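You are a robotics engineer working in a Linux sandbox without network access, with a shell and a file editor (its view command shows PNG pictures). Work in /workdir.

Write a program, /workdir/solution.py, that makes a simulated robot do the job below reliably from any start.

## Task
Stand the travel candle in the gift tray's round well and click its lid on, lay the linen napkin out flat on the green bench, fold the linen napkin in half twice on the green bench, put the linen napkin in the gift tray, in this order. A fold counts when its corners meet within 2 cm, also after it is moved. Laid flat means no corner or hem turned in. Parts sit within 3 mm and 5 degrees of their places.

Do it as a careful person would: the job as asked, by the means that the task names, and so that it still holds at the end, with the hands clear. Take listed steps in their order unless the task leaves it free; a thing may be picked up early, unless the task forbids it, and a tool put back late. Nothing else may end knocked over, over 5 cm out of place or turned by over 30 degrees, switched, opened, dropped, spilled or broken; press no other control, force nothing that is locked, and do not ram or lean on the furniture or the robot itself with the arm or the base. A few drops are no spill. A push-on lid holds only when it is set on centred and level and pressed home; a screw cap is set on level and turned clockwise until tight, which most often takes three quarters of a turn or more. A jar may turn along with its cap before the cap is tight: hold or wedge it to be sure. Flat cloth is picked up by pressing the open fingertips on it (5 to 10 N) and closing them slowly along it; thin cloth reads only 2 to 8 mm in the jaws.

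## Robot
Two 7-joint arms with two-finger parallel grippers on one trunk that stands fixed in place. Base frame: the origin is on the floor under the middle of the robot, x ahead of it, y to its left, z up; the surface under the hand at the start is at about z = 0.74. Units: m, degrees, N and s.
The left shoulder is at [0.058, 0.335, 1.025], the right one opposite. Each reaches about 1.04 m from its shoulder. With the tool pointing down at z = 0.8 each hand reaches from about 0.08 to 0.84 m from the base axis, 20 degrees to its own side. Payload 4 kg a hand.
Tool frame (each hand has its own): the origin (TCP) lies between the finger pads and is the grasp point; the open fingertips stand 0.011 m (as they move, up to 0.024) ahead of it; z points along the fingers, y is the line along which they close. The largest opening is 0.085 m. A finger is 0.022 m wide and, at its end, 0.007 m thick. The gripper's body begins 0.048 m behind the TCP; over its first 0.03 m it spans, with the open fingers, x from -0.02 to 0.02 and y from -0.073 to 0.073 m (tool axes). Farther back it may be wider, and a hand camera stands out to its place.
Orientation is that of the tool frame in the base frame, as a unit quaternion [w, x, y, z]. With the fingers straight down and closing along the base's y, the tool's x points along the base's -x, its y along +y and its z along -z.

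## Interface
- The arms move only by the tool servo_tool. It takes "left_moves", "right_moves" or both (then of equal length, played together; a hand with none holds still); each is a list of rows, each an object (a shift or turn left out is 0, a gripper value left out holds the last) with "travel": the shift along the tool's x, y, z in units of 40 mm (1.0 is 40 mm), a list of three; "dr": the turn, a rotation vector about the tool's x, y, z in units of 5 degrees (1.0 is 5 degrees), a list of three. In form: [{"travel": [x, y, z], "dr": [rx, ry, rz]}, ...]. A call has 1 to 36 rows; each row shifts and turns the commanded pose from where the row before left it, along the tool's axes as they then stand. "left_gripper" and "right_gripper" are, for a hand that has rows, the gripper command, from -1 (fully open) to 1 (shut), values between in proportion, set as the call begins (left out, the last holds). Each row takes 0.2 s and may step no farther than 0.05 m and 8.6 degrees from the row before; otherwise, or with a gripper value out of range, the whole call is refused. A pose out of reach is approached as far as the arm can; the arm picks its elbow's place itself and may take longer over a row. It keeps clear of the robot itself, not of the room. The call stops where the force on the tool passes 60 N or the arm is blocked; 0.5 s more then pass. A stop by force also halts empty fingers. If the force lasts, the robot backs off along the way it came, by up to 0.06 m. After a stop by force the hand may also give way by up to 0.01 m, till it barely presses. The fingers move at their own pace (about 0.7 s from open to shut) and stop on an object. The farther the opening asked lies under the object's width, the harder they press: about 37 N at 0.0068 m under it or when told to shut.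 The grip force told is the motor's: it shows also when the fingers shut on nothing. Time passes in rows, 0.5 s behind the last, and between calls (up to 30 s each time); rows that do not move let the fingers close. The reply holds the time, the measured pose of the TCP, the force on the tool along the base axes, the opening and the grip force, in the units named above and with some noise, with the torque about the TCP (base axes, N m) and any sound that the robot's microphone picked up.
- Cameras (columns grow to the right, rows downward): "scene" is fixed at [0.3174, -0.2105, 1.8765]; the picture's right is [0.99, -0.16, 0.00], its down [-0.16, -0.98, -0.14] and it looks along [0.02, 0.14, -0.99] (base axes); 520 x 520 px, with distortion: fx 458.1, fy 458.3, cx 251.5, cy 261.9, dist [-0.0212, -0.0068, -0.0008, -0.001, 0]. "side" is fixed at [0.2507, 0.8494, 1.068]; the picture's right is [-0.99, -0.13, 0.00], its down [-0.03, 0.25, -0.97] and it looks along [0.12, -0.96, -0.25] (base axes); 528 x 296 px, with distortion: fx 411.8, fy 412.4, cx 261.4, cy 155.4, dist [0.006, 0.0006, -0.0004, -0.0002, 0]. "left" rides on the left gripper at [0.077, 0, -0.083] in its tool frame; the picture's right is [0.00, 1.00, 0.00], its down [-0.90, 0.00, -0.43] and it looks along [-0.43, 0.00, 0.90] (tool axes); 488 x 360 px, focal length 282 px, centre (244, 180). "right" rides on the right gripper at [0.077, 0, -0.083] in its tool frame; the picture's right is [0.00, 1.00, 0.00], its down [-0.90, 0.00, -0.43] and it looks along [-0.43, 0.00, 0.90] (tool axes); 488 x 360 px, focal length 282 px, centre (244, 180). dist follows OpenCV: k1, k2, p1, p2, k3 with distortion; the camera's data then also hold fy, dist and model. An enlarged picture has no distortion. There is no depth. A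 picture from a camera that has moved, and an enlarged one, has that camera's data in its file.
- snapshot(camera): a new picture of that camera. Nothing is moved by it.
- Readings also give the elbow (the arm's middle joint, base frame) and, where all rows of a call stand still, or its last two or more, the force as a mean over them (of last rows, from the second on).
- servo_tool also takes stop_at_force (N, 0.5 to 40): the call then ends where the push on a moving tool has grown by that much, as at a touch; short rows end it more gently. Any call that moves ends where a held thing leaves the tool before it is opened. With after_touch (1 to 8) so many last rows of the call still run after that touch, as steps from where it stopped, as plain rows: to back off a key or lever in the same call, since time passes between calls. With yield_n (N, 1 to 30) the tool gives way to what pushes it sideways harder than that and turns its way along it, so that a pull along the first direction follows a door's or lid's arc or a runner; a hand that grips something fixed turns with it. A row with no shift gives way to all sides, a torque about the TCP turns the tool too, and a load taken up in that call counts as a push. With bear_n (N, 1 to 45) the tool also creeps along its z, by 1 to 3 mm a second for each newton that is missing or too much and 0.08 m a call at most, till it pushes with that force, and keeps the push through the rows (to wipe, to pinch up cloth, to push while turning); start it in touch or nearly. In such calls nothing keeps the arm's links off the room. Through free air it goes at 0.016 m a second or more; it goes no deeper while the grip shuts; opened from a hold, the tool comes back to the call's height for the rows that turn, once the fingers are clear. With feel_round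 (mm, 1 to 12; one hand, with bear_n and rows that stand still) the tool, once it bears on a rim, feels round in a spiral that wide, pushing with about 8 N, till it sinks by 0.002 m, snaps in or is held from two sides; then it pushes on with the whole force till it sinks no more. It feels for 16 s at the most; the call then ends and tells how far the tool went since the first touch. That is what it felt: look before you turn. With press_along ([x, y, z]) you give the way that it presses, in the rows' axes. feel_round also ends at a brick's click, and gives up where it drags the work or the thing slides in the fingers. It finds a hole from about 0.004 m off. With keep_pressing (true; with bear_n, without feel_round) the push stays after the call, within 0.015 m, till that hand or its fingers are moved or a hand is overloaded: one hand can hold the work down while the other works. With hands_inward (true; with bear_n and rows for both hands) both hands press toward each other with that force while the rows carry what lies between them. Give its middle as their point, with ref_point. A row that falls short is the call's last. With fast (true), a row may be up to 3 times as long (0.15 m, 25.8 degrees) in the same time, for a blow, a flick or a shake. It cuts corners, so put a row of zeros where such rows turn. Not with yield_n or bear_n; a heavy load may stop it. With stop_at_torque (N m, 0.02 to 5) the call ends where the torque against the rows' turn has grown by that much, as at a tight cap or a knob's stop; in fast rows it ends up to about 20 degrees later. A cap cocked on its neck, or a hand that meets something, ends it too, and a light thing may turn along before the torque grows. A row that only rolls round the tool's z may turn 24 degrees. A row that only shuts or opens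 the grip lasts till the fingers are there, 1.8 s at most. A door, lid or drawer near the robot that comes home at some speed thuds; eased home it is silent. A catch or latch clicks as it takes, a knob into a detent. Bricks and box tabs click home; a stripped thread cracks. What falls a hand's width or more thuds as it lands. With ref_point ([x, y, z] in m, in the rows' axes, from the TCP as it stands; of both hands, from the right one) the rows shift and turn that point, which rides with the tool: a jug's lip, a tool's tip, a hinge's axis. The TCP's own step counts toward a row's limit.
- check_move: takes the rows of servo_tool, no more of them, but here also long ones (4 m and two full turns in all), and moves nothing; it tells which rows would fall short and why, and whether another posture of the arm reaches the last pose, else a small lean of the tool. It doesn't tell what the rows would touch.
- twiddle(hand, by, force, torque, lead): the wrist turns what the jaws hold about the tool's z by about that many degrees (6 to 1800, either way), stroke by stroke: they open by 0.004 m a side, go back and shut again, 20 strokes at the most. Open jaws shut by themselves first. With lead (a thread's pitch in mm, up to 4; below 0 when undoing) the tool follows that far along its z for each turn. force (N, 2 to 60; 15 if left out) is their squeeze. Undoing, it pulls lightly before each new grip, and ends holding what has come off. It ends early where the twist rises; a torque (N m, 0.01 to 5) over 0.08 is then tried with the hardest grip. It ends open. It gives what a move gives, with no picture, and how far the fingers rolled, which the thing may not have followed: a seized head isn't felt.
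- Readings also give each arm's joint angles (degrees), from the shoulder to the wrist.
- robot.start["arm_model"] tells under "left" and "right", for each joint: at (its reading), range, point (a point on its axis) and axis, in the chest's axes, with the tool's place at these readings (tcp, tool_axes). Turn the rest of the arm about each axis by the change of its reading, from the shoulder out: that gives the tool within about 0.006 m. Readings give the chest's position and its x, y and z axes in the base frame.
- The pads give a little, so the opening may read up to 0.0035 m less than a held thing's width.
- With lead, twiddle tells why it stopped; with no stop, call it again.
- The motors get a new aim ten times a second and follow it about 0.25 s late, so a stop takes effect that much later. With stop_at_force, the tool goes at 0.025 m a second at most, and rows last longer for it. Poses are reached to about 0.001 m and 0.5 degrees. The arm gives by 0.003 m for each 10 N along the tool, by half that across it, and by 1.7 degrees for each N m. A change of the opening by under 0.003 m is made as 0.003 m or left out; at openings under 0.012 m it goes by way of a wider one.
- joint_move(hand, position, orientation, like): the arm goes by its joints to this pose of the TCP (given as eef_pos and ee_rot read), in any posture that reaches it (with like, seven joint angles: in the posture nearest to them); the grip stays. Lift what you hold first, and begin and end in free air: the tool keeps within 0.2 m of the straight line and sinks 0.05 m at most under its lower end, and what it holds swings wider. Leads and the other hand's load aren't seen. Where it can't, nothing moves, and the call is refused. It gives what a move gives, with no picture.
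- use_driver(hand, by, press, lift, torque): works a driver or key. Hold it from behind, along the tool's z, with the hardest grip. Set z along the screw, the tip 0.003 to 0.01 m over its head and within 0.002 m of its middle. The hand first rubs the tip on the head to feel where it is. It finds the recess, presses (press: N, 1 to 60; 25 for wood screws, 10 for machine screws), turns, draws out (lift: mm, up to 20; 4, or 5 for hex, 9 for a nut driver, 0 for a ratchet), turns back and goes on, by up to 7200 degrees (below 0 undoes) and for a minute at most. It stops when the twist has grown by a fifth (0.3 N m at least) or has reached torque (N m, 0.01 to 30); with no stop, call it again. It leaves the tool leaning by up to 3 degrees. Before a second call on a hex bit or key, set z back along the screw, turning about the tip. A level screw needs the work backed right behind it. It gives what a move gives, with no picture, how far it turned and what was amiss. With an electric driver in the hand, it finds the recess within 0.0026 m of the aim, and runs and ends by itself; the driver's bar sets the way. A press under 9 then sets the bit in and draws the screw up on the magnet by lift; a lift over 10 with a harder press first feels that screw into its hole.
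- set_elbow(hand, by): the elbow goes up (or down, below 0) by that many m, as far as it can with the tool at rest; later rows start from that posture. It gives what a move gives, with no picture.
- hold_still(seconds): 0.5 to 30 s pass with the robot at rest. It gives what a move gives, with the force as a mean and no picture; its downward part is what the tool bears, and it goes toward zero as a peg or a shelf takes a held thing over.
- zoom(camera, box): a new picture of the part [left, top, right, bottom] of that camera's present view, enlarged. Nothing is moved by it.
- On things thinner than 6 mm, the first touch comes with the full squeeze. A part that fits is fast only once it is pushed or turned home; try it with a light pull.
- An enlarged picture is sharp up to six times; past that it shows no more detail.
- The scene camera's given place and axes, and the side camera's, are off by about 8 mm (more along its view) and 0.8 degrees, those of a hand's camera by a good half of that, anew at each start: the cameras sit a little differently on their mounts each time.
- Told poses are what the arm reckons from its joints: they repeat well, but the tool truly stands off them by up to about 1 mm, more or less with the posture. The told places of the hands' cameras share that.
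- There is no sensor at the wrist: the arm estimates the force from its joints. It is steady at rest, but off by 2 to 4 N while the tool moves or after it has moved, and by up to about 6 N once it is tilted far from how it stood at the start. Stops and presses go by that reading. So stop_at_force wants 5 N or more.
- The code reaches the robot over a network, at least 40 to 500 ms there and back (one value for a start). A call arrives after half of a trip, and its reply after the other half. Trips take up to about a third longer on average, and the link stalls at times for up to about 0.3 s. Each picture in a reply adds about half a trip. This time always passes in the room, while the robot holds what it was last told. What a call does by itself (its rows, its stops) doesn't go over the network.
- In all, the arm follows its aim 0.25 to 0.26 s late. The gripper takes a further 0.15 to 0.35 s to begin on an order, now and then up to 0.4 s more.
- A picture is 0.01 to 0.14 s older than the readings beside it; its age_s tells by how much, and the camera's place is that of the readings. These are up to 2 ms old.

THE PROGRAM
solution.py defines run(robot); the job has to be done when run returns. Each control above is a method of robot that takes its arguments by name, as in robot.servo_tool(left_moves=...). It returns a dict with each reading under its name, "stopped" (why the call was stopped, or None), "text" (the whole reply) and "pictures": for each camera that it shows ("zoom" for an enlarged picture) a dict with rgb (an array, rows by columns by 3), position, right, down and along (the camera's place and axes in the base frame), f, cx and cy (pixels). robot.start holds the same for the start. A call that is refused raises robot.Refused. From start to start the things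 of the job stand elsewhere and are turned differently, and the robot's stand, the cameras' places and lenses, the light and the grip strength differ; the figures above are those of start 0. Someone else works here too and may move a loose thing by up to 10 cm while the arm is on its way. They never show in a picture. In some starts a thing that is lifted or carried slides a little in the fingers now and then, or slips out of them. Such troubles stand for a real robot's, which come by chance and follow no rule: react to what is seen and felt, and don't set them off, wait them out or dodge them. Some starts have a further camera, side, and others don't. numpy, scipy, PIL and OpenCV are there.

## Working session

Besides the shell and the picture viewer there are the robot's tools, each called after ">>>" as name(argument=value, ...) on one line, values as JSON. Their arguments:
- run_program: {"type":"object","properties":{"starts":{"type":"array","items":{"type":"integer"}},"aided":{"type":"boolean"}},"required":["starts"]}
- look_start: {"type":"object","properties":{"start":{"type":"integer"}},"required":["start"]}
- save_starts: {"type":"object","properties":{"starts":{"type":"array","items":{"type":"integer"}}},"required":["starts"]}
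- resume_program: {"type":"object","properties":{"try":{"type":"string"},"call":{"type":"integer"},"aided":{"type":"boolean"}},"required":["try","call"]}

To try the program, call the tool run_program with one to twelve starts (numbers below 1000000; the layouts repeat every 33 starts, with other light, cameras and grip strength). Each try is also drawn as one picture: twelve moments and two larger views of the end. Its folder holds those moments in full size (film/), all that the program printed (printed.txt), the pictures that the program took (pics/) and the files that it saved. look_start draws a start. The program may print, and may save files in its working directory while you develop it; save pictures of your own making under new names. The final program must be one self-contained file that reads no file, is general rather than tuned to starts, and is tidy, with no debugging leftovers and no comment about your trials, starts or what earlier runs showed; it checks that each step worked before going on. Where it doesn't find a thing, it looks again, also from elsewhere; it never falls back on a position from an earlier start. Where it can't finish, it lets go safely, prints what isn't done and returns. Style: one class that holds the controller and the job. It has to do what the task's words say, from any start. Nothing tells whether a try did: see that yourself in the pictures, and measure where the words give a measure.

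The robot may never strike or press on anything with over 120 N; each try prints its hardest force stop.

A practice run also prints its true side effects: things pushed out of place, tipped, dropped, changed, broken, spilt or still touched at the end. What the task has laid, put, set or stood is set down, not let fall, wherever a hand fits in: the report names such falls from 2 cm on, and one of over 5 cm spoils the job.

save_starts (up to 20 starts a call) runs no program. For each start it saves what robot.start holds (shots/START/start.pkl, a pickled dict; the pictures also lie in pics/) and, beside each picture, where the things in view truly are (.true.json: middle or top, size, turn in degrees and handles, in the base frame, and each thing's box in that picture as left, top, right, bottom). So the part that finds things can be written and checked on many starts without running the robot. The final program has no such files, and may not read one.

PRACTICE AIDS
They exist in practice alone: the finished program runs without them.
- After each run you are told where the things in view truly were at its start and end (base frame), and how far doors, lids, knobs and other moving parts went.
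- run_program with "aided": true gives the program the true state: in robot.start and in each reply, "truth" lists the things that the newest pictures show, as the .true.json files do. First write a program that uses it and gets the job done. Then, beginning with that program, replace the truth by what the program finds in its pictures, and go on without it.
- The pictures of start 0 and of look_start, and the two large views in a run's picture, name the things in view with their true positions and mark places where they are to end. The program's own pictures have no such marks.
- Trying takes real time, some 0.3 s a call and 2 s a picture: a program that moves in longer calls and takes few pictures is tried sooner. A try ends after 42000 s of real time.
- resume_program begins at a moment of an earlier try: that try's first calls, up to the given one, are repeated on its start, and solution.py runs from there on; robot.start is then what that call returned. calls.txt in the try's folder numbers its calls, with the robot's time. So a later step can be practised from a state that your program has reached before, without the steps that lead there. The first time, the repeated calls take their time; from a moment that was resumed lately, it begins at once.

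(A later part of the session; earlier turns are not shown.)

```bash
cd /workdir && cat src/e_job.py
```

```text
    # ------------------------------------------------------------------- handling the cloth

    def tips(self, hand):
        """The middle of the fingertips, with its height counted from the bench."""
        p = self.at(hand)
        return p[:3] + axes(p)[:, 2] * tip_ahead(self.width(hand)) - [0, 0, BENCH]

    def has_cloth(self, hand):
        return 0.0005 < self.width(hand) < 0.02

    def park(self, hand):
        self.go({hand: pose((0.36, SIDE[hand] * 0.42), 1.0, SIDE[hand] * 200)})

    def off_tray(self, points):
        """How far points of the bench lie from the tray."""
        local = (points[..., :2] - self.tray) @ np.array([self.tray_axis, turned(self.tray_axis, 90)]).T
        return (np.abs(local) - TRAY_SIZE / 2).max(-1)

    def compartment(self):
        return self.tray + COMPARTMENT_OFFSET * self.tray_axis

    def workplace(self):
        """The middle of the place for the spread napkin: beside the tray, where both hands reach."""
        return np.array([max(self.front + 0.205, 0.525), max(self.tray[1] + TRAY_SIZE[1] / 2 + 0.225, 0.0)])

    def see_napkin(self):
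        """The napkin on the bench, seen from two sides."""
        def find(views, middle, span, cell):
            points = grid_around(middle, span, cell, BENCH + 0.002)
            return find_napkin(views, points, self.off_tray(points) > 0.012)

        for _ in range(5):
            middle = self.napkin
            both = {h: reaching(h, middle + [0, SIDE[h] * 0.13], 1.06, SIDE[h] * 265) for h in HANDS}
            if length(middle - SHOULDER['right'][:2]) < 0.78 and middle[1] < 0.22 and self.try_go(both, WIDEST):
                views = [self.look(hand) for hand in HANDS]
            else:
                views = []
                self.park('right')
                for aside in (0.1, -0.1):
                    self.go({'left': reaching('left', middle + [-0.03, aside], 1.07, 180, lean=(10, 0))}, WIDEST)
                    views.append(self.look('left'))
            note('SEE')
            found = find(views, middle, 0.4, 0.0015) or self.survey(lambda view: find([view], view['at'], 0.6, CELL))
            if found is None:
                break
            self.napkin = frame(found['outline']).mean(0)
            if length(self.napkin - middle) < (0.15 if found['whole'] else 0.03):
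                self.report('STATE', found['outline'])
                return found
        raise RuntimeError('the napkin is not found')

    def pinch(self, grips, opening=PINCH):
        """Pinches up the cloth from each hand's pose, and tells whether every hand has it; else lets it go."""
        if self.try_go({hand: shifted(p, z=0.04) for hand, p in grips.items()}, opening):
            self.move({hand: shifted(p, z=0.006) for hand, p in grips.items()}, 0.02)
            self.move(grips, 0.006)
            self.hold(grips, 6, bear_n=8)
            for width in (0.06, 0.04, 0.02, 0) if opening == DEEP_PINCH else (0,):
                self.hold(grips, 2, bear_n=8, width=width)
            note('W', *('%.1f/%.0f' % (self.width(h) * 1e3, self.now[h + '_grasp_force']) for h in grips))
            self.hold(grips, width=0)
            note('W', *('%.1f/%.0f' % (self.width(h) * 1e3, self.now[h + '_grasp_force']) for h in grips))
            if all(self.has_cloth(hand) for hand in grips):
                return True
        note('EMPTY')
        self.release(grips, opening)
        return False

    def release(self, hands, opening=PINCH):
        self.hold(hands, width=opening)
        self.move({hand: lifted(hand, self.at(hand)) for hand in hands})

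    def stroke(self, shifts, **options):
        """Shifts the hands over the bench while their fingertips press on it."""
        self.move({hand: shifted(self.at(hand), xy) for hand, xy in shifts.items()}, 0.006, rows=4, bear_n=6, **options)

    def stance(self, hands):
        """How the cloth is held: x, y and height of the middle between the hands, the heading of the line from
        the right hand to the left (a single hand's yaw), and half their distance."""
        first, last = self.tips(hands[0]), self.tips(hands[-1])
        angle = 90 + wrap(heading(first - last) - 90) if len(hands) > 1 else self.at(hands[0])[3]
        return np.array([*(first + last) / 2, angle, length((first - last)[:2]) / 2])

    def sweep(self, hands, stances, step=0.03, **options):
        """Takes the hands that hold the cloth through the stances, and tells whether they all still have it."""
        stances = [self.stance(hands), *map(np.array, stances)]
        steps = np.vstack([np.linspace(a, b, 7)[1:] for a, b in zip(stances, stances[1:])])
        start, paths = {hand: SIDE[hand] * self.at(hand)[3] for hand in hands}, {hand: [] for hand in hands}
        for x, y, z, angle, half in steps:
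            yaws = {hand: SIDE[hand] * np.clip(yaw + SIDE[hand] * (angle - stances[0][3]), min(yaw, 50), max(yaw, 290))
                    for hand, yaw in start.items()}
            lean, way = [np.interp(x, [0.12, 0.31], [-35, 0]), 0], toward(angle)
            poses = kept_apart(lambda splay: {
                h: touching(h, [x, y] + SIDE[h] * half * way, yaws[h], z, lean - SIDE[h] * splay * way) for h in hands},
                np.interp(half, [0.08, 0.11], [10, 0]) * (len(hands) - 1))
            for hand in hands:
                paths[hand].append(poses[hand])
        self.move(paths, step, **options)
        return all(self.has_cloth(hand) for hand in hands)

    # ------------------------------------------------------------------ spreading the napkin

    def pinches(self, hand, outline, point, angle, opening):
        """The ways to pinch near a point of the outline, as (cost, pose); angle is the yaw that suits best."""
        ways = []
        for turn in np.arange(0, 180, 22.5):
            spot, off = pinch_spot(outline, point, toward(angle + turn + 90), opening)
            for yaw in angle + turn + np.arange(-540, 361, 180):
                p = pinching(hand, spot, yaw, opening)
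                later = SIDE[hand] * (yaw + 90 - angle)
                if 30 < SIDE[hand] * yaw < 295 and length(p[4:]) < 45 and self.off_tray(spot) > opening / 2 + 0.02:
                    ways.append((off + 0.025 * abs(math.sin(math.radians(turn))) + length(p[4:]) / 2500
                                 + max(abs(later - 170) - 120, 0) / 2000, p))
        return ways

    def choose_grips(self, napkin, opening, missed):
        """The poses for the next pinch; the way along x that lays the napkin down without turning it over, or 0
        for a heap; and whether both hands take the edge that trailed last."""
        outline = napkin['outline']
        trailing = (outline[:, 0] * self.laid).max() - outline[:, 0] * self.laid
        pairs = [(score - 0.5 * sum(length(v['at'] - m) < 0.06 for v in (a, b) for m in missed), a, b)
                 for score, a, b in ranked_pairs(napkin, trailing, self.weights)]
        pairs = sorted(pairs, key=lambda pair: -pair[0])[:10]
        best, choice, spread = pairs[0][0] - 2.2 if pairs else 0, None, area(outline) > 0.05
        for score, a, b in pairs:
            for ends, way in (((a, b), -1), ((b, a), 1)):
                angle = 90 + wrap(heading(ends[0]['at'] - ends[1]['at']) - 90)
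                merit = score - (abs(angle - 90) / 170) ** 2 + 0.2 * way * spread
                if abs(angle - 90) > 105 or merit - 0.7 < best:
                    continue
                ways = [[(cost, p, arm_balls(h, p)) for cost, p in self.pinches(h, outline, v['at'], angle, opening)]
                        for h, v in zip(HANDS, ends)]
                for (cost, p, balls), (other_cost, q, others) in itertools.product(*ways):
                    worth = merit - 10 * (cost + other_cost)
                    if worth > best and length((p - q)[:2]) > 0.145 and gap(balls, others) > 0.012:
                        best, choice = worth, ({'left': p, 'right': q}, way * spread,
                                               trailing[[a['index'], b['index']]].min() > 0.12)
        note('CHOICE', pairs[0][0] if pairs else 0, best, choice and choice[1:])
        if choice:
            return choice
        single = [(cost - 0.05 * v['square'] + 0.05 * sum(length(v['at'] - m) < 0.06 for m in missed), hand, p)
                  for v in vertices(outline) for hand in HANDS
                  for cost, p in self.pinches(hand, outline, v['at'], 90, opening)]
        if not single:
            raise RuntimeError('the napkin lies out of reach')
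        _, hand, p = min(single, key=lambda way: way[0])
        return {hand: p}, 0, False

    def over_edge(self, hanging, end):
        """The way (x, height) that lowers cloth of this length beyond the bench's front edge and draws it onto
        the bench from there, so that no hem can turn under."""
        edge = self.front - MARGIN
        back = min(0.06, edge - 0.15)
        return [(edge - back, hanging + 0.03), (edge - back / 2, 0.65 * hanging), (edge + 0.37 * hanging, 0.47 * hanging),
                (min(edge + hanging + 0.04, end - 0.025), 0.03)]

    def trail_out(self, hands, way):
        """Lifts the pinched napkin, stretches it between the hands and lays it down by drawing it along x.

        Gives half the distance between the hands, or None where a hand loses the cloth.
        """
        (x, y), now = self.workplace(), self.stance(hands)
        angle, half = 90 if len(hands) > 1 else now[3], max(now[4] - 0.006, 0)
        near, rise = max(x - 0.26, 0.28), 0.16 if self.off_tray(now) > 0 else 0.38
        if not self.sweep(hands, [(*now[:2], rise, now[3], half), (x + 0.04 if way < 0 else near, y, 0.38, angle, half)], 0.04):
            return None
        if len(hands) > 1:
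            now = self.stance(hands)
            if not self.sweep(hands, [(*now[:4], 0.24)], 0.002 if now[4] > 0.12 else 0.003, stop_at_force=5):
                return None
            half = self.stance(hands)[4] - 0.003
            note('half', half)
        y += max(half - 0.165, 0)
        neat = way and half < 0.175
        way, height = way if neat else 1, 0.325 if neat and half > WHOLE_HEM else 0.41
        end = x + (0.14 * way + 0.02 if neat else 0.2 if len(hands) > 1 else 0.25)
        start = end + 0.39 if way < 0 else near
        path = [(start, height), (start + 0.12 * way, min(height - 0.04, 0.33)), (end - 0.02 * way, 0.033), (end + 0.01 * way, 0.025)]
        if neat and way > 0:
            path = self.over_edge(max(height - 0.03, 0.33), end) + path[-1:]
        path = [(at, y, z, angle, half) for at, z in path]
        if not (self.sweep(hands, path[:1], 0.035) and self.sweep(hands, path[1:])):
            return None
        self.sweep(hands, [(end, y, 0.002 if neat else 0.012, angle, half)], 0.006)
        if neat:
            self.hold(hands, 4, bear_n=6)
            self.stroke(dict.fromkeys(hands, (0.012 * way, 0)), width=PINCH)
            self.stroke({hand: (0.018 * way, SIDE[hand] * 0.004) for hand in hands})
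        self.held = [self.tips(hand)[:2] - [0.02 * way, 0] for hand in hands]
        self.release(hands)
        self.napkin, self.laid = np.array([x + 0.02 + 0.02 * way, y]), way
        return half

    def lay_anew(self, hands, way):
        """Lays the pinched napkin out, with one hand if the other loses it; gives half the hands' distance."""
        hands = list(hands)
        while hands:
            half = self.trail_out(hands, way if len(hands) > 1 else 0)
            if half is not None:
                return half
            note('LOST')
            for hand in [h for h in hands if not self.has_cloth(h)]:
                hands.remove(hand)
                self.release([hand])
                self.park(hand)
        self.laid = 0
        return 0

    def draw(self, outline, way):
        """Draws the napkin a little along x by two corners, which rolls out what is tucked under behind."""
        box = frame(outline)
        corners = box[[0, 1]] if way < 0 else box[[3, 2]]
        spots = [pinch_spot(outline, c + 0.033 * unit(box.mean(0) - c), toward(0), 0.008)[0] for c in corners]
        shift = np.clip(self.front + 0.022 - outline[:, 0].min(), 0.06 * way, 0.06 if way > 0 else -0.012)
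        ends = {hand: touching(hand, spot + [max(shift, 0), 0], SIDE[hand] * 265, 0.004) for hand, spot in zip(HANDS, spots)}
        self.go({hand: shifted(p, (-max(shift, 0), 0), 0.03) for hand, p in ends.items()}, 0)
        self.move({hand: shifted(p, (-max(shift, 0), 0)) for hand, p in ends.items()}, 0.009)
        self.hold(HANDS, 6, bear_n=6)
        self.stroke({hand: (shift, SIDE[hand] * 0.004) for hand in HANDS})
        self.move({hand: lifted(hand, self.at(hand)) for hand in HANDS})
        self.napkin, self.laid = box.mean(0) + [shift, 0], way

    def iron(self, outline):
        """Strokes outward just over the places where the square is not full, which turns back what stands up."""
        middle = frame(outline).mean(0)
        for rim, edge in sorted(flaws(outline), key=lambda flaw: flaw[0][1]):
            hand = HANDS[int(rim[1] < min(middle[1], 0.15))]
            other, out = HANDS[hand == 'left'], unit(rim - edge)
            start, end = 2 * edge - rim - 0.018 * out, rim - 0.011 * out
            if self.off_tray(end) < 0.02:
                continue
            if SIDE[other] * (self.at(other)[1] - middle[1]) < 0.28:
                self.move({other: [lifted(other, self.at(other)),
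                                   reaching(other, (0.45, middle[1] + SIDE[other] * 0.3), 1.0, self.at(other)[3])]})
            path = [touching(hand, xy, SIDE[hand] * 265, z) for xy, z in ((start, 0.035), (start, 0.005), (end, 0.005))]
            note('IRON', hand, length(rim - edge))
            self.move({hand: [pose(self.at(hand), max(self.at(hand)[2], path[0][2]), path[0][3], self.at(hand)[4:]), path[0]]}, width=0)
            self.move({hand: path[1:]}, 0.009)
            self.hold([hand], 4, bear_n=5)
            self.move({hand: shifted(self.at(hand), z=0.04)})

    def spread_napkin(self, napkin):
        """Works the napkin open till it lies as a square, and gives it as it is then seen."""
        missed, touches, before = [], 0, 0
        while self.now['time_s'] < PATIENCE:
            outline = napkin['outline']
            short, long = sides(frame(outline))
            if is_folded(outline, 0) and hollow(outline) < (0.008, 0.0095, 0.013)[touches]:
                return napkin
            nearly = short > 0.275 and long > 0.325 and area(outline) > 0.93 * short * long
            if nearly and touches == 0:
                note('DRAW', -(self.laid or 1))
                self.draw(outline, -(self.laid or 1))
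                touches = 1
            elif nearly and touches == 1 and flaws(outline):
                self.iron(outline)
                touches = 2
            else:
                opening = PINCH + 0.008 * min(len(missed), 2)
                if area(outline) < 0.075 and self.weights == (0, 0):
                    self.weights = (2, 5)
                stalled = self.held if not nearly and abs(area(outline) - before) < 0.004 else []
                grips, way, trailed = self.choose_grips(napkin, opening, missed + 2 * stalled)
                for hand in set(HANDS) - set(grips):
                    self.park(hand)
                if self.pinch(grips, opening):
                    missed, half = [], self.lay_anew(grips, way)
                    self.weights = (0, 0) if way and half > WHOLE_HEM else (-4, 5) if way and trailed else (2, 5)
                    touches, before = 0, area(outline)
                else:
                    missed, touches = missed + [p[:2] for p in grips.values()], 0
            napkin = self.see_napkin()
        raise RuntimeError('the napkin does not come to lie flat')

    # --------------------------------------------------------------- folding and packing it

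    def yaw_for(self, hand, angle):
        """The yaw, angle or its opposite, that has the camera outward or ahead."""
        return min(angle + np.arange(-540, 541, 180), key=lambda yaw: abs(SIDE[hand] * yaw - 210))

    def fold(self, grips, opening, hems):
        """Pinches up the middle line, lifts it till both halves hang free, and lays them down with their ends at x = hems."""
        if not self.pinch(grips, opening):
            return
        now, y, hanging = self.stance(HANDS), max(self.workplace()[1], 0.02), (NAPKIN_SIDE - opening) / 2
        half, end, floor = now[4] - 0.002, hems + hanging, 0.09 * opening
        lift = [(*now[:2], 0.1, now[3], half), (now[0] - 0.04, now[1], hanging + 0.034, now[3], half)]
        path = [(x, y, z, 90, half) for x, z in self.over_edge(hanging + 0.009, end) + [(end, floor), (end + 0.7 * opening, floor)]]
        if self.sweep(HANDS, lift, 0.025) and self.peek('lifted') and self.sweep(HANDS, path[:1], 0.025) and self.sweep(HANDS, path[1:-1], 0.018):
            self.peek('down')
            self.sweep(HANDS, path[-1:], 0.007, width=0.75 * opening)
            self.move({hand: lifted(hand, self.at(hand)) for hand in HANDS})
            self.napkin = np.array([hems + NAPKIN_SIDE / 4, y])
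        else:
            self.lay_anew(HANDS, 0)

    def peek(self, tag):
        note('PEEK', tag, *(self.width(h) for h in HANDS))
        return self.look('right')

    def fold_once(self, outline):
        box = frame(outline)
        ends = [box[[0, 3]].mean(0), box[[1, 2]].mean(0)]
        across = heading(ends[0] - ends[1])
        self.fold({hand: pinching(hand, end - SIDE[hand] * 0.012 * toward(across), self.yaw_for(hand, across), PINCH)
                   for hand, end in zip(HANDS, ends)}, PINCH, max(self.front + 0.045, 0.39))

    def fold_again(self, outline):
        """Takes the middles of the crease and of the hems, in a pinch so deep that the lower layer comes along."""
        box = frame(outline)
        crease, hem = (outline[np.linalg.norm(outline - box[k].mean(0), axis=1).argmin()] for k in ([2, 3], [0, 1]))
        out = turned(unit(box[0] + box[3] - box[1] - box[2]), -90)
        crease, hem = (box.mean(0) + (end - box.mean(0)) @ out * out for end in (crease, hem))
        crease = hem + out * min(length(crease - hem), NAPKIN_SIDE / 2)
        self.fold(kept_apart(lambda splay: {
            'left': pinching('left', crease - 0.013 * out, heading(out) + 180, DEEP_PINCH, (3 - splay) * out),
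            'right': pinching('right', hem + splay / 2000 * out, heading(out) - 180, DEEP_PINCH, splay * out)}, 12),
            DEEP_PINCH, self.front + 0.05)

    def scoop(self, edge, out, yaw):
        """One finger holds the folded napkin down while the other pushes its crease up against it."""
        opening = BITE + 0.009
        p = pinching('right', edge + (opening / 2 - BITE) * out, yaw, opening, -3.5 * out)
        self.go({'right': shifted(p, z=0.04)}, opening)
        self.move({'right': shifted(p, z=0.012)}, 0.02)
        self.move({'right': shifted(p, z=0.002)}, 0.005)
        self.hold(['right'], 7, bear_n=8)
        start = self.at('right')
        for width in [*np.arange(opening - 0.008, 0.014, -0.007), 0]:
            xy = start[:2] - (opening - max(width, 0.008)) / 2 * out
            self.move({'right': shifted(self.at('right'), xy - self.at('right')[:2])}, rows=2, bear_n=8, width=width)
        self.hold(['right'])
        self.look('right')
        note('W scoop', self.width('right'))
        return self.width('right') > 0.0025

    def unscoop(self, out):
        """Sets the scooped crease down and lets it go, with the inner finger staying where it is."""
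        self.hold(['right'], 5, bear_n=5)
        for width in np.linspace(self.width('right'), 0.024, 3)[1:]:
            self.move({'right': shifted(self.at('right'), (width - self.width('right')) / 2 * out)}, rows=2, bear_n=5, width=width)
        self.look('right')
        self.move({'right': lifted('right', self.at('right'))})

    def look_into_tray(self, middle):
        self.go({'right': reaching('right', middle - [0.03, 0], 1.0, -180, lean=(10, 0))}, WIDEST)
        return self.look('right')

    def unfold(self, outline, corner, floor=BENCH):
        """Pinches the folded napkin at a corner, where the hems meet, and lays it out anew."""
        box = frame(outline)
        out = unit(box[corner] - box.mean(0))
        spot = pinch_spot(outline, box[corner] - 0.04 * out, out, PINCH)[0]
        self.park('left')
        if self.pinch({'right': shifted(pinching('right', spot, self.yaw_for('right', heading(out) + 90), PINCH),
                                        z=floor - BENCH + 0.002)}):
            self.lay_anew(['right'], 0)
            return True
        return False

    def put_in_tray(self, outline):
        """Draws the folded napkin by its crease over the rim into the tray; tells whether it then lies there neatly."""
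        self.park('left')
        self.locate_tray()
        middle, way = self.compartment(), turned(self.tray_axis, 90)
        way, box = -np.sign(way[1]) * way, frame(outline)
        empty = self.look_into_tray(middle)
        out = turned(unit(box[3] - box[2]), -90)
        edge = outline[np.linalg.norm(outline - box[2:].mean(0), axis=1).argmin()]
        turn, yaw, ahead = wrap(heading(way) - heading(out)), heading(out) - 90, NAPKIN_SIDE / 4 - BITE + 0.004
        if not self.scoop(edge, out, yaw):
            self.unscoop(out)
            return False
        centre, gate = box.mean(0), middle - 0.19 * way
        bend = centre + out * cross(gate - centre, way) / cross(out, way)
        path = [(*((1 - t) ** 2 * centre + 2 * t * (1 - t) * bend + t ** 2 * gate + (ahead + 0.01) * turned(out, turn * min(1.3 * t, 1))),
                 min(0.02 + 0.1 * t, 0.055), yaw + turn * min(1.3 * t, 1), 0) for t in np.linspace(0.1, 1, 10)]
        path += [(*(middle + s * way), z, yaw + turn, 0)
                 for s, z in ((-0.06, 0.055), (0, 0.028), (ahead - 0.01, 0.014), (ahead, 0.013))]
        for part in (path[:10], path[10:]):
            held = self.sweep(['right'], part, 0.015)
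            self.look('right')
            if not held:
                break
        if held:
            self.unscoop(way)
        else:
            self.release(['right'])
        self.napkin = (centre + self.tips('right')[:2]) / 2
        for again in range(4):
            outline = find_newcomer(empty, self.look_into_tray(middle), grid_around(middle, 0.16, 0.001, TRAY_FLOOR + 0.005))
            if outline is None:
                break
            local = (outline - middle) @ np.array([way, self.tray_axis]).T
            good = np.abs(local).max() < COMPARTMENT_SIDE / 2 and is_folded(outline, 2)
            self.report('TRAY', outline, good, np.abs(local).max(0), middle)
            if good and not again and not self.repeat or self.now['time_s'] > PATIENCE - 200:
                return True
            if self.unfold(outline[np.abs(local).max(1) < 0.1], 0, TRAY_FLOOR):
                break
        return False

    def pack_napkin(self):
        """Spreads the napkin, folds it twice and puts it in the tray; whatever comes out untidy is done anew."""
        self.napkin, folds = self.workplace() + [0.1, 0.3], 0
        while self.now['time_s'] < PATIENCE + 200:
            napkin = self.see_napkin()
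            done = next((n for n in (folds, folds - 1) if n > 0 and is_folded(napkin['outline'], n)), 0)
            if folds and np.abs(sides(frame(napkin['outline'])) - NAPKIN_SIDE / np.array([2, folds]) + 0.007).max() < 0.022 and hollow(napkin['outline']) < 0.027:
                note('LOOSE', done)
                done = folds
            note('FOLDS', done)
            if folds and not done and not self.laid:
                if self.now['time_s'] > PATIENCE - 200:
                    return
                if sides(frame(napkin['outline']))[1] < 0.26:
                    self.unfold(napkin['outline'], 1)
                    napkin = self.see_napkin()
            folds = done
            if folds == 0:
                napkin = self.spread_napkin(napkin)
                note('FLAT ')
            self.laid, self.weights = 0, (2, 5)
            if folds < 2:
                (self.fold_again if folds else self.fold_once)(napkin['outline'])
                folds += 1
            elif self.put_in_tray(napkin['outline']):
                return
        raise RuntimeError('the napkin does not come to lie neatly folded in the tray')

    def report(self, tag, outline, *more):
        t = self.robot.thing('linen napkin')
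        c = np.array(t['own_corners']) if t else np.zeros((4, 3))
        g = [length(c[i] - c[j]) for i, j in itertools.combinations(range(4), 2)]
        note(tag, np.round(sides(frame(outline)) * 1e3).astype(int), 'h%.0f' % (hollow(outline) * 1e3), 'a%.3f' % area(outline),
             t and t['lies_open'], t and 'top%.0f' % (t['top_z'] * 1e3 - 740),
             np.array([v * 1e3 for v in g if v < 0.15 and t and t['lies_open'] < 0.56]).round().astype(int), *more[:2])
        if tag == 'TRAY':
            view = self.look('right')
            for box in (frame(outline), more[2] + [[0.11, 0.11], [0.03, 0.03]]):
                uv = project(view, np.column_stack([box, np.full(len(box), 0.75)]))
                lo, hi = np.clip(uv.min(0) - 8, 0, None), np.minimum(uv.max(0) + 8, (488, 360))
                with contextlib.suppress(self.robot.Refused):
                    self.robot.zoom(camera='right', box=[int(v) for v in (*lo, *hi)])
```

```bash
cd /workdir && cat src/a_head.py && cat src/c_cloth.py
```

```text
"""Packs the gift tray: candle into its well, lid clicked on, napkin spread, folded twice and laid in.

Everything is found with the two hand cameras. A pose is the 6-vector (x, y, z, yaw, lean x, lean y):
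at yaw 0 the fingers point down and close along the base's y, with the camera on the robot's side.
"""
import contextlib
import itertools
import math

import cv2
import numpy as np
from scipy.ndimage import gaussian_filter1d, minimum_filter1d
from scipy.optimize import least_squares
from scipy.spatial import cKDTree
from scipy.spatial.transform import Rotation

HANDS = ('left', 'right')
SIDE = {'left': 1, 'right': -1}
SHOULDER = {'left': np.array([0.058, 0.335, 1.025]), 'right': np.array([0.058, -0.335, 1.025])}
UPPER_ARM, FOREARM, WRIST_TO_TCP = 0.421, 0.314, 0.309
WRIST_NEAREST, WRIST_FARTHEST = 0.25, 0.71
FINGERS_DOWN = np.diag([-1.0, 1.0, -1.0])
WIDEST, DEEP_PINCH, PINCH, BITE = 0.085, 0.08, 0.046, 0.03
# Balls that cover fingers, knuckles, camera and wrist: x, y, z in the tool's axes, and the radius.
HAND_BALLS = np.array([[0, 0.025, 0, 0.02], [0, -0.025, 0, 0.02], [0, 0.047, -0.06, 0.025], [0, -0.047, -0.06, 0.025],
                       [0.08, 0.035, -0.1, 0.028], [0.08, -0.035, -0.1, 0.028], [0, 0, -0.11, 0.045],
                       [0, 0, -0.17, 0.047], [0, 0, -0.24, 0.05], [0, 0, -WRIST_TO_TCP, 0.062]])

BENCH = 0.74
MARGIN = 0.014
FREE_AIR = 0.89
CELL = 0.002
NAPKIN_SIDE = 0.338
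WHOLE_HEM = 0.145
# What the outline of the napkin may lack in size and in fullness when it lies flat, folded once and folded twice.
SHORTFALL, HOLLOW = (0.006, 0.012, 0.018), (0.013, 0.021, 0.018)
TRAY_SIZE = np.array([0.294, 0.222])
TRAY_TOP, TRAY_FLOOR = 0.764, 0.745
WELL_OFFSET, COMPARTMENT_OFFSET, COMPARTMENT_SIDE = 0.111, -0.033, 0.21
# Round things. radius, far_drop, contrast: the edge that the camera follows; bias: how much too far away
# shading makes it look. width, height: the size. tips: how high over its foot the fingertips take it.
# seat: what it goes on or into. floor, rim, over: the height of its foot when it is seated, when it is
# caught on the seat's rim, and when it is carried over the seat.
ROUND = {
    'candle': {'radius': 0.023, 'far_drop': 0.005, 'contrast': 0.4, 'bias': 0.0008, 'width': 0.049, 'height': 0.040,
               'tips': 0.0225, 'seat': 'well', 'floor': 0.748, 'rim': TRAY_TOP, 'over': 0.78},
    'lid': {'radius': 0.0257, 'far_drop': 0.0, 'contrast': 0.4, 'bias': -0.0004, 'width': 0.054, 'height': 0.012,
            'tips': 0.0015, 'seat': 'candle', 'floor': 0.778, 'rim': 0.788, 'over': 0.805},
    'well': {'radius': 0.026, 'far_drop': 0.0, 'contrast': 0.25, 'bias': -0.001},
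}


# ---------------------------------------------------------------------------------- geometry

def length(v):
    return float(np.linalg.norm(v))


def unit(v):
    return np.asarray(v, float) / max(length(v), 1e-9)


def heading(v):
    return math.degrees(math.atan2(v[1], v[0]))


def wrap(angle):
    return (angle + 180) % 360 - 180


def toward(angle):
    return np.array([math.cos(math.radians(angle)), math.sin(math.radians(angle))])


def turned(v, angle):
    return length(v) * toward(heading(v) + angle)


def pose(xy, z, yaw, lean=(0.0, 0.0)):
    return np.array([xy[0], xy[1], z, yaw, lean[0], lean[1]], float)


def shifted(p, xy=(0.0, 0.0), z=0.0):
    return p + pose(xy, z, 0)


def axes(p):
    """The tool's axes at a pose, as columns."""
    lean = Rotation.from_rotvec([p[5], -p[4], 0.0], degrees=True)
    return (lean * Rotation.from_euler('z', p[3], degrees=True)).as_matrix() @ FINGERS_DOWN


def reaching(hand, xy, z, yaw, way=None, lean=(0.0, 0.0)):
    """The pose at this place, leaning (outward, or along the way) no more than the arm needs to get there."""
    out = np.append(xy[:2], z) - SHOULDER[hand]
    steps = np.array(sorted(range(-20, 71), key=abs))[:, None]
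    leans = lean + steps * (unit(out[:2]) if way is None else math.copysign(1, way @ out[:2]) * way)
    tilt = np.radians(np.linalg.norm(leans, axis=1, keepdims=True))
    fingers = np.hstack([np.radians(leans) * np.sinc(tilt / np.pi), -np.cos(tilt)])
    wrist = np.linalg.norm(out - WRIST_TO_TCP * fingers, axis=1)
    fits = (wrist > WRIST_NEAREST) & (wrist < WRIST_FARTHEST)
    return pose(xy, z, yaw, leans[fits.argmax() if fits.any() else -1])


def lifted(hand, p):
    return p if p[2] >= FREE_AIR else reaching(hand, p, FREE_AIR, p[3], lean=p[4:])


def elbow_up(hand, p):
    """Joint angles near those of the posture with the elbow up and a little out."""
    azimuth = SIDE[hand] * heading(p[:2] - SHOULDER[hand][:2])
    return [-azimuth - 20, 35, -30, 85, 20, 65, wrap(azimuth - SIDE[hand] * p[3] + 180)]


def arm_balls(hand, p):
    """Balls that cover the hand and the forearm at a pose, with the elbow up."""
    centres = p[:3] + HAND_BALLS[:, :3] @ axes(p).T
    arm = centres[-1] - SHOULDER[hand]
    along = (length(arm) ** 2 + UPPER_ARM ** 2 - FOREARM ** 2) / (2 * length(arm))
    up = unit([0, 0, 1] - unit(arm)[2] * unit(arm)) * math.sqrt(max(UPPER_ARM ** 2 - along ** 2, 0))
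    forearm = np.linspace(SHOULDER[hand] + along * unit(arm) + up, centres[-1], 4, endpoint=False)
    return np.column_stack([np.vstack([centres, forearm]), np.append(HAND_BALLS[:, 3], [0.06] * 4)])


def gap(balls, others):
    return (np.linalg.norm(balls[:, None, :3] - others[:, :3], axis=2) - balls[:, 3:] - others[:, 3]).min()


def kept_apart(poses_at, least):
    """The hands' poses, as poses_at gives them for the smallest lean apart that keeps them clear of each other."""
    for splay in least + np.arange(0, 21, 2):
        poses = poses_at(splay)
        if len(poses) < 2 or gap(*(arm_balls(hand, p) for hand, p in poses.items())) > 0.008:
            break
    return poses


def tip_ahead(width):
    """How far the fingertips stand ahead of the TCP at an opening."""
    return float(np.interp(width, [0.0, 0.03, 0.05, 0.06, WIDEST], [0.0245, 0.0235, 0.0205, 0.0185, 0.011]))


def touching(hand, xy, yaw, height=0.0, lean=(0.0, 0.0)):
    """The pose that puts the shut fingertips at this height over a point of the bench."""
    p = reaching(hand, xy, BENCH + height + tip_ahead(0), yaw, lean=lean)
    tips = axes(p)[:, 2] * tip_ahead(0)
    return pose(xy - tips[:2], BENCH + height - tips[2] + 0.011 * abs(axes(p)[2, 0]), yaw, p[4:])


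def pinching(hand, xy, yaw, opening, lean=(0.0, 0.0)):
    """The pose from which both open fingertips, level with each other, come down round a point of the bench."""
    p = reaching(hand, xy, BENCH + tip_ahead(opening), yaw, toward(yaw), lean)
    tool = axes(p)
    tips = tool[:, 2] * (tip_ahead(opening) + 0.006) - 0.011 * np.clip(tool[2, 0] / 0.08, -1, 1) * tool[:, 0]
    return pose(xy - tips[:2], BENCH - tips[2], yaw, p[4:])


def grid(low, high, cell, z):
    x, y = np.meshgrid(np.arange(low[0], high[0], cell), np.arange(low[1], high[1], cell), indexing='ij')
    return np.stack([x, y, np.full_like(x, z)], -1)


def grid_around(middle, span, cell, z):
    return grid(np.asarray(middle[:2]) - span, np.asarray(middle[:2]) + span + cell / 2, cell, z)


# ---------------------------------------------------------------------- finding the napkin

def cross(a, b):
    return a[..., 0] * b[..., 1] - a[..., 1] * b[..., 0]


def trace(mask, points):
    """A mask's outline, counterclockwise, with a point every millimetre."""
    cells = max(cv2.findContours(mask.astype(np.uint8), cv2.RETR_EXTERNAL, cv2.CHAIN_APPROX_NONE)[0], key=len)[:, 0]
    line = gaussian_filter1d(points[cells[:, 1], cells[:, 0], :2], 1.2, axis=0, mode='wrap')
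    line = line if cross(line, np.roll(line, -1, 0)).sum() > 0 else line[::-1]
    line = np.vstack([line, line[0]])
    run = np.append(0, np.cumsum(np.linalg.norm(np.diff(line, axis=0), axis=1)))
    return np.column_stack([np.interp(np.arange(0, run[-1], 0.001), run, c) for c in line.T])


def find_napkin(views, points, free):
    """The napkin on the free points: its outline, where that is red, and whether all of it shows; or None."""
    bare, covered = bench_map(views, points)
    cell, covered = points[1, 0, 0] - points[0, 0, 0], covered & free
    linen = np.any([sample(v, v['clear'] & (v['warm'] > 0.2) & (np.abs(v['blue'] - 0.02) < 0.08), points) > 0.5
                    for v in views], 0)
    red = np.any([sample(v, v['clear'] & (v['warm'] > 0.55), points) > 0.5 for v in views], 0)
    parts = [b for b in blobs(shrink(covered, 4)) if (b & linen).sum() > max(0.4 * b.sum(), 0.004 / cell ** 2)
             and (b & red).sum() > 0.004 * b.sum()]
    if not parts:
        return None
    mask = grow(parts[0], 9) & grow(shrink(covered, 2), 3) & covered
    outline = trace(mask, points)
    return {'outline': outline, 'red': cKDTree(points[red & mask][:, :2]).query(outline)[0] < 0.006,
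            'whole': bare[grow(mask, 3) & ~mask].mean() > 0.97}


def find_newcomer(before, after, points):
    """The outline of what has come into the tray between two views of it, or None."""
    change = np.abs(sample(after, after['warm'], points) - sample(before, before['warm'], points)) > 0.05
    parts = blobs(shrink(grow(change & (sample(after, after['clear'], points) > 0.99), 2), 10))
    return trace(grow(parts[0], 12) & shrink(grow(change, 3), 3), points) if parts else None


def inner_angles(outline, reach):
    back, ahead = np.roll(outline, reach, 0) - outline, np.roll(outline, -reach, 0) - outline
    return np.degrees(np.arctan2(cross(ahead, back), (ahead * back).sum(1))) % 360


def vertex(outline, k, reach=30):
    """The outline at its point k: the place, the way inward, and how much it looks like a corner of the napkin."""
    sides = [np.take(outline, k + way * np.arange(6, reach + 6), 0, mode='wrap') for way in (1, -1)]
    middles, ways = [s.mean(0) for s in sides], [unit(s[-10:].mean(0) - s[:10].mean(0)) for s in sides]
    tip = middles[0] + ways[0] * cross(middles[1] - middles[0], ways[1]) / max(cross(*ways), 0.2)
    bent = max(np.abs(cross(s - m, w)).max() for s, m, w in zip(sides, middles, ways))
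    blunt = np.linalg.norm(outline - tip, axis=1).min()
    angle = heading([ways[0] @ ways[1], cross(*ways)]) % 360
    return {'index': k, 'at': tip if blunt < 0.006 else outline[k], 'inward': toward(heading(ways[0]) + angle / 2),
            'angle': angle,
            'square': 1 / (1 + ((angle - 90) / (15 if angle > 90 else 30)) ** 2 + ((blunt + 2 * bent) / 0.007) ** 2)}


def vertices(outline):
    angles = inner_angles(outline, 30)
    return [vertex(outline, k) for k in np.flatnonzero((angles < 150) & (angles == minimum_filter1d(angles, 30, mode='wrap')))]


def ranked_pairs(napkin, trailing, weights):
    """Pairs of points that likely lie on one hem, at best at its corners: (score, first, next), the best first.

    trailing tells for each point of the outline how far it lies behind the edge that was last held: what hung
    lowest is a true corner or hem, while the held edge may be a mere fold. weights tell how much that counts
    for the point that trails less and for the one that trails more.
    """
    outline = napkin['outline']
    jutting, notches = vertices(outline), np.clip(inner_angles(outline, 20) - 190, 0, None)
    plain = [dict(vertex(outline, k), square=0.0) for k in range(0, len(outline), 25)]
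    pairs = []
    for a, b in itertools.chain(itertools.permutations(jutting, 2), itertools.product(jutting, plain),
                                itertools.product(plain, jutting)):
        between = (a['index'] + np.arange((b['index'] - a['index']) % len(outline))) % len(outline)
        span, way, run = length(b['at'] - a['at']), unit(b['at'] - a['at']), len(between) / 1000
        if span < 0.17 or run > 0.45:
            continue
        straight = 1 / (1 + (np.abs(cross(outline[between] - a['at'], way)).max() / 0.02) ** 2)
        fitting = 1 / (1 + ((span - np.clip(span, 0.3, 0.34)) / 0.015) ** 2)
        limit = min(0.21 + 0.2 * straight, NAPKIN_SIDE + 0.013)
        behind = np.sort(np.clip(trailing[[a['index'], b['index']]], 0, 0.25))
        score = (1.4 * max(a['square'], b['square']) + 0.7 * min(a['square'], b['square']) + straight * (0.3 + fitting)
                 + 3 * min(run, limit) - 6 * max(run - limit, 0) - notches[between].sum() / 2500
                 + 0.8 * napkin['red'][between].mean() + behind @ weights)
        pairs.append((score, a, b))
    return sorted(pairs, key=lambda pair: -pair[0])


def inside(outline, points):
    """How far each point lies inside the outline."""
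    distance, k = cKDTree(outline).query(points)
    along = np.roll(outline, -3, 0) - np.roll(outline, 3, 0)
    return distance * np.sign(cross(along[k], points - outline[k]))


def pinch_spot(outline, point, closing, opening):
    """The place nearest to a point at which both fingertips stand on the cloth, and how far off that is."""
    spots = grid_around(point, 0.06, CELL, 0)[..., :2].reshape(-1, 2)
    margin = np.minimum(*(inside(outline, spots + s * (opening / 2 + 0.0035) * closing) for s in (1, -1)))
    off = np.linalg.norm(spots - point, axis=1) + 5 * np.clip(0.007 - margin, 0, None)
    return spots[off.argmin()], off.min()


def frame(outline):
    """The corners of the smallest rectangle round the outline, counterclockwise from the near left one."""
    box = cv2.boxPoints(cv2.minAreaRect((outline * 1000).astype(np.float32))).astype(float) / 1000
    return np.array(sorted(box, key=lambda c: (heading(c - box.mean(0)) - 90) % 360))


def sides(box):
    """The rectangle's short and long side."""
    return np.sort(np.linalg.norm(box[:2] - box[1:3], axis=1))


def hollow(outline):
    """How far the outline stays behind the rectangle round it, at the worst place."""
    box = frame(outline)
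    rim = np.linspace(box, np.roll(box, -1, 0), 40).reshape(-1, 1, 2)
    return np.linalg.norm(rim - outline, axis=2).min(1).max()


def flaws(outline):
    """Where the outline stays behind the whole napkin's square: (point of the square, point of the outline)."""
    box = frame(outline)
    for k in (1, 3):
        lack = NAPKIN_SIDE - length(box[k] - box[0])
        if lack > 0.02:
            way = unit(box[k] - box[0])
            box = box + lack * np.outer(np.sign((box - box.mean(0)) @ way), way)
    rim = np.linspace(box, np.roll(box, -1, 0), 40).reshape(-1, 2)
    lacks, nearest = cKDTree(outline).query(rim)
    found = []
    while lacks.max() > 0.0085 and len(found) < 8:
        k = lacks.argmax()
        found.append((rim[k], outline[nearest[k]]))
        lacks[np.linalg.norm(rim - rim[k], axis=1) < 0.06] = 0
    return found


def area(outline):
    return cross(outline, np.roll(outline, -1, 0)).sum() / 2


def is_folded(outline, folds):
    """Whether the outline is that of the napkin neatly folded so many times; 0 for the napkin laid flat."""
    off = sides(frame(outline)) - NAPKIN_SIDE / np.array([[1, 1], [2, 1], [2, 2]][folds])
    return off.min() > -SHORTFALL[folds] and off.max() < 0.009 and hollow(outline) < HOLLOW[folds]
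```

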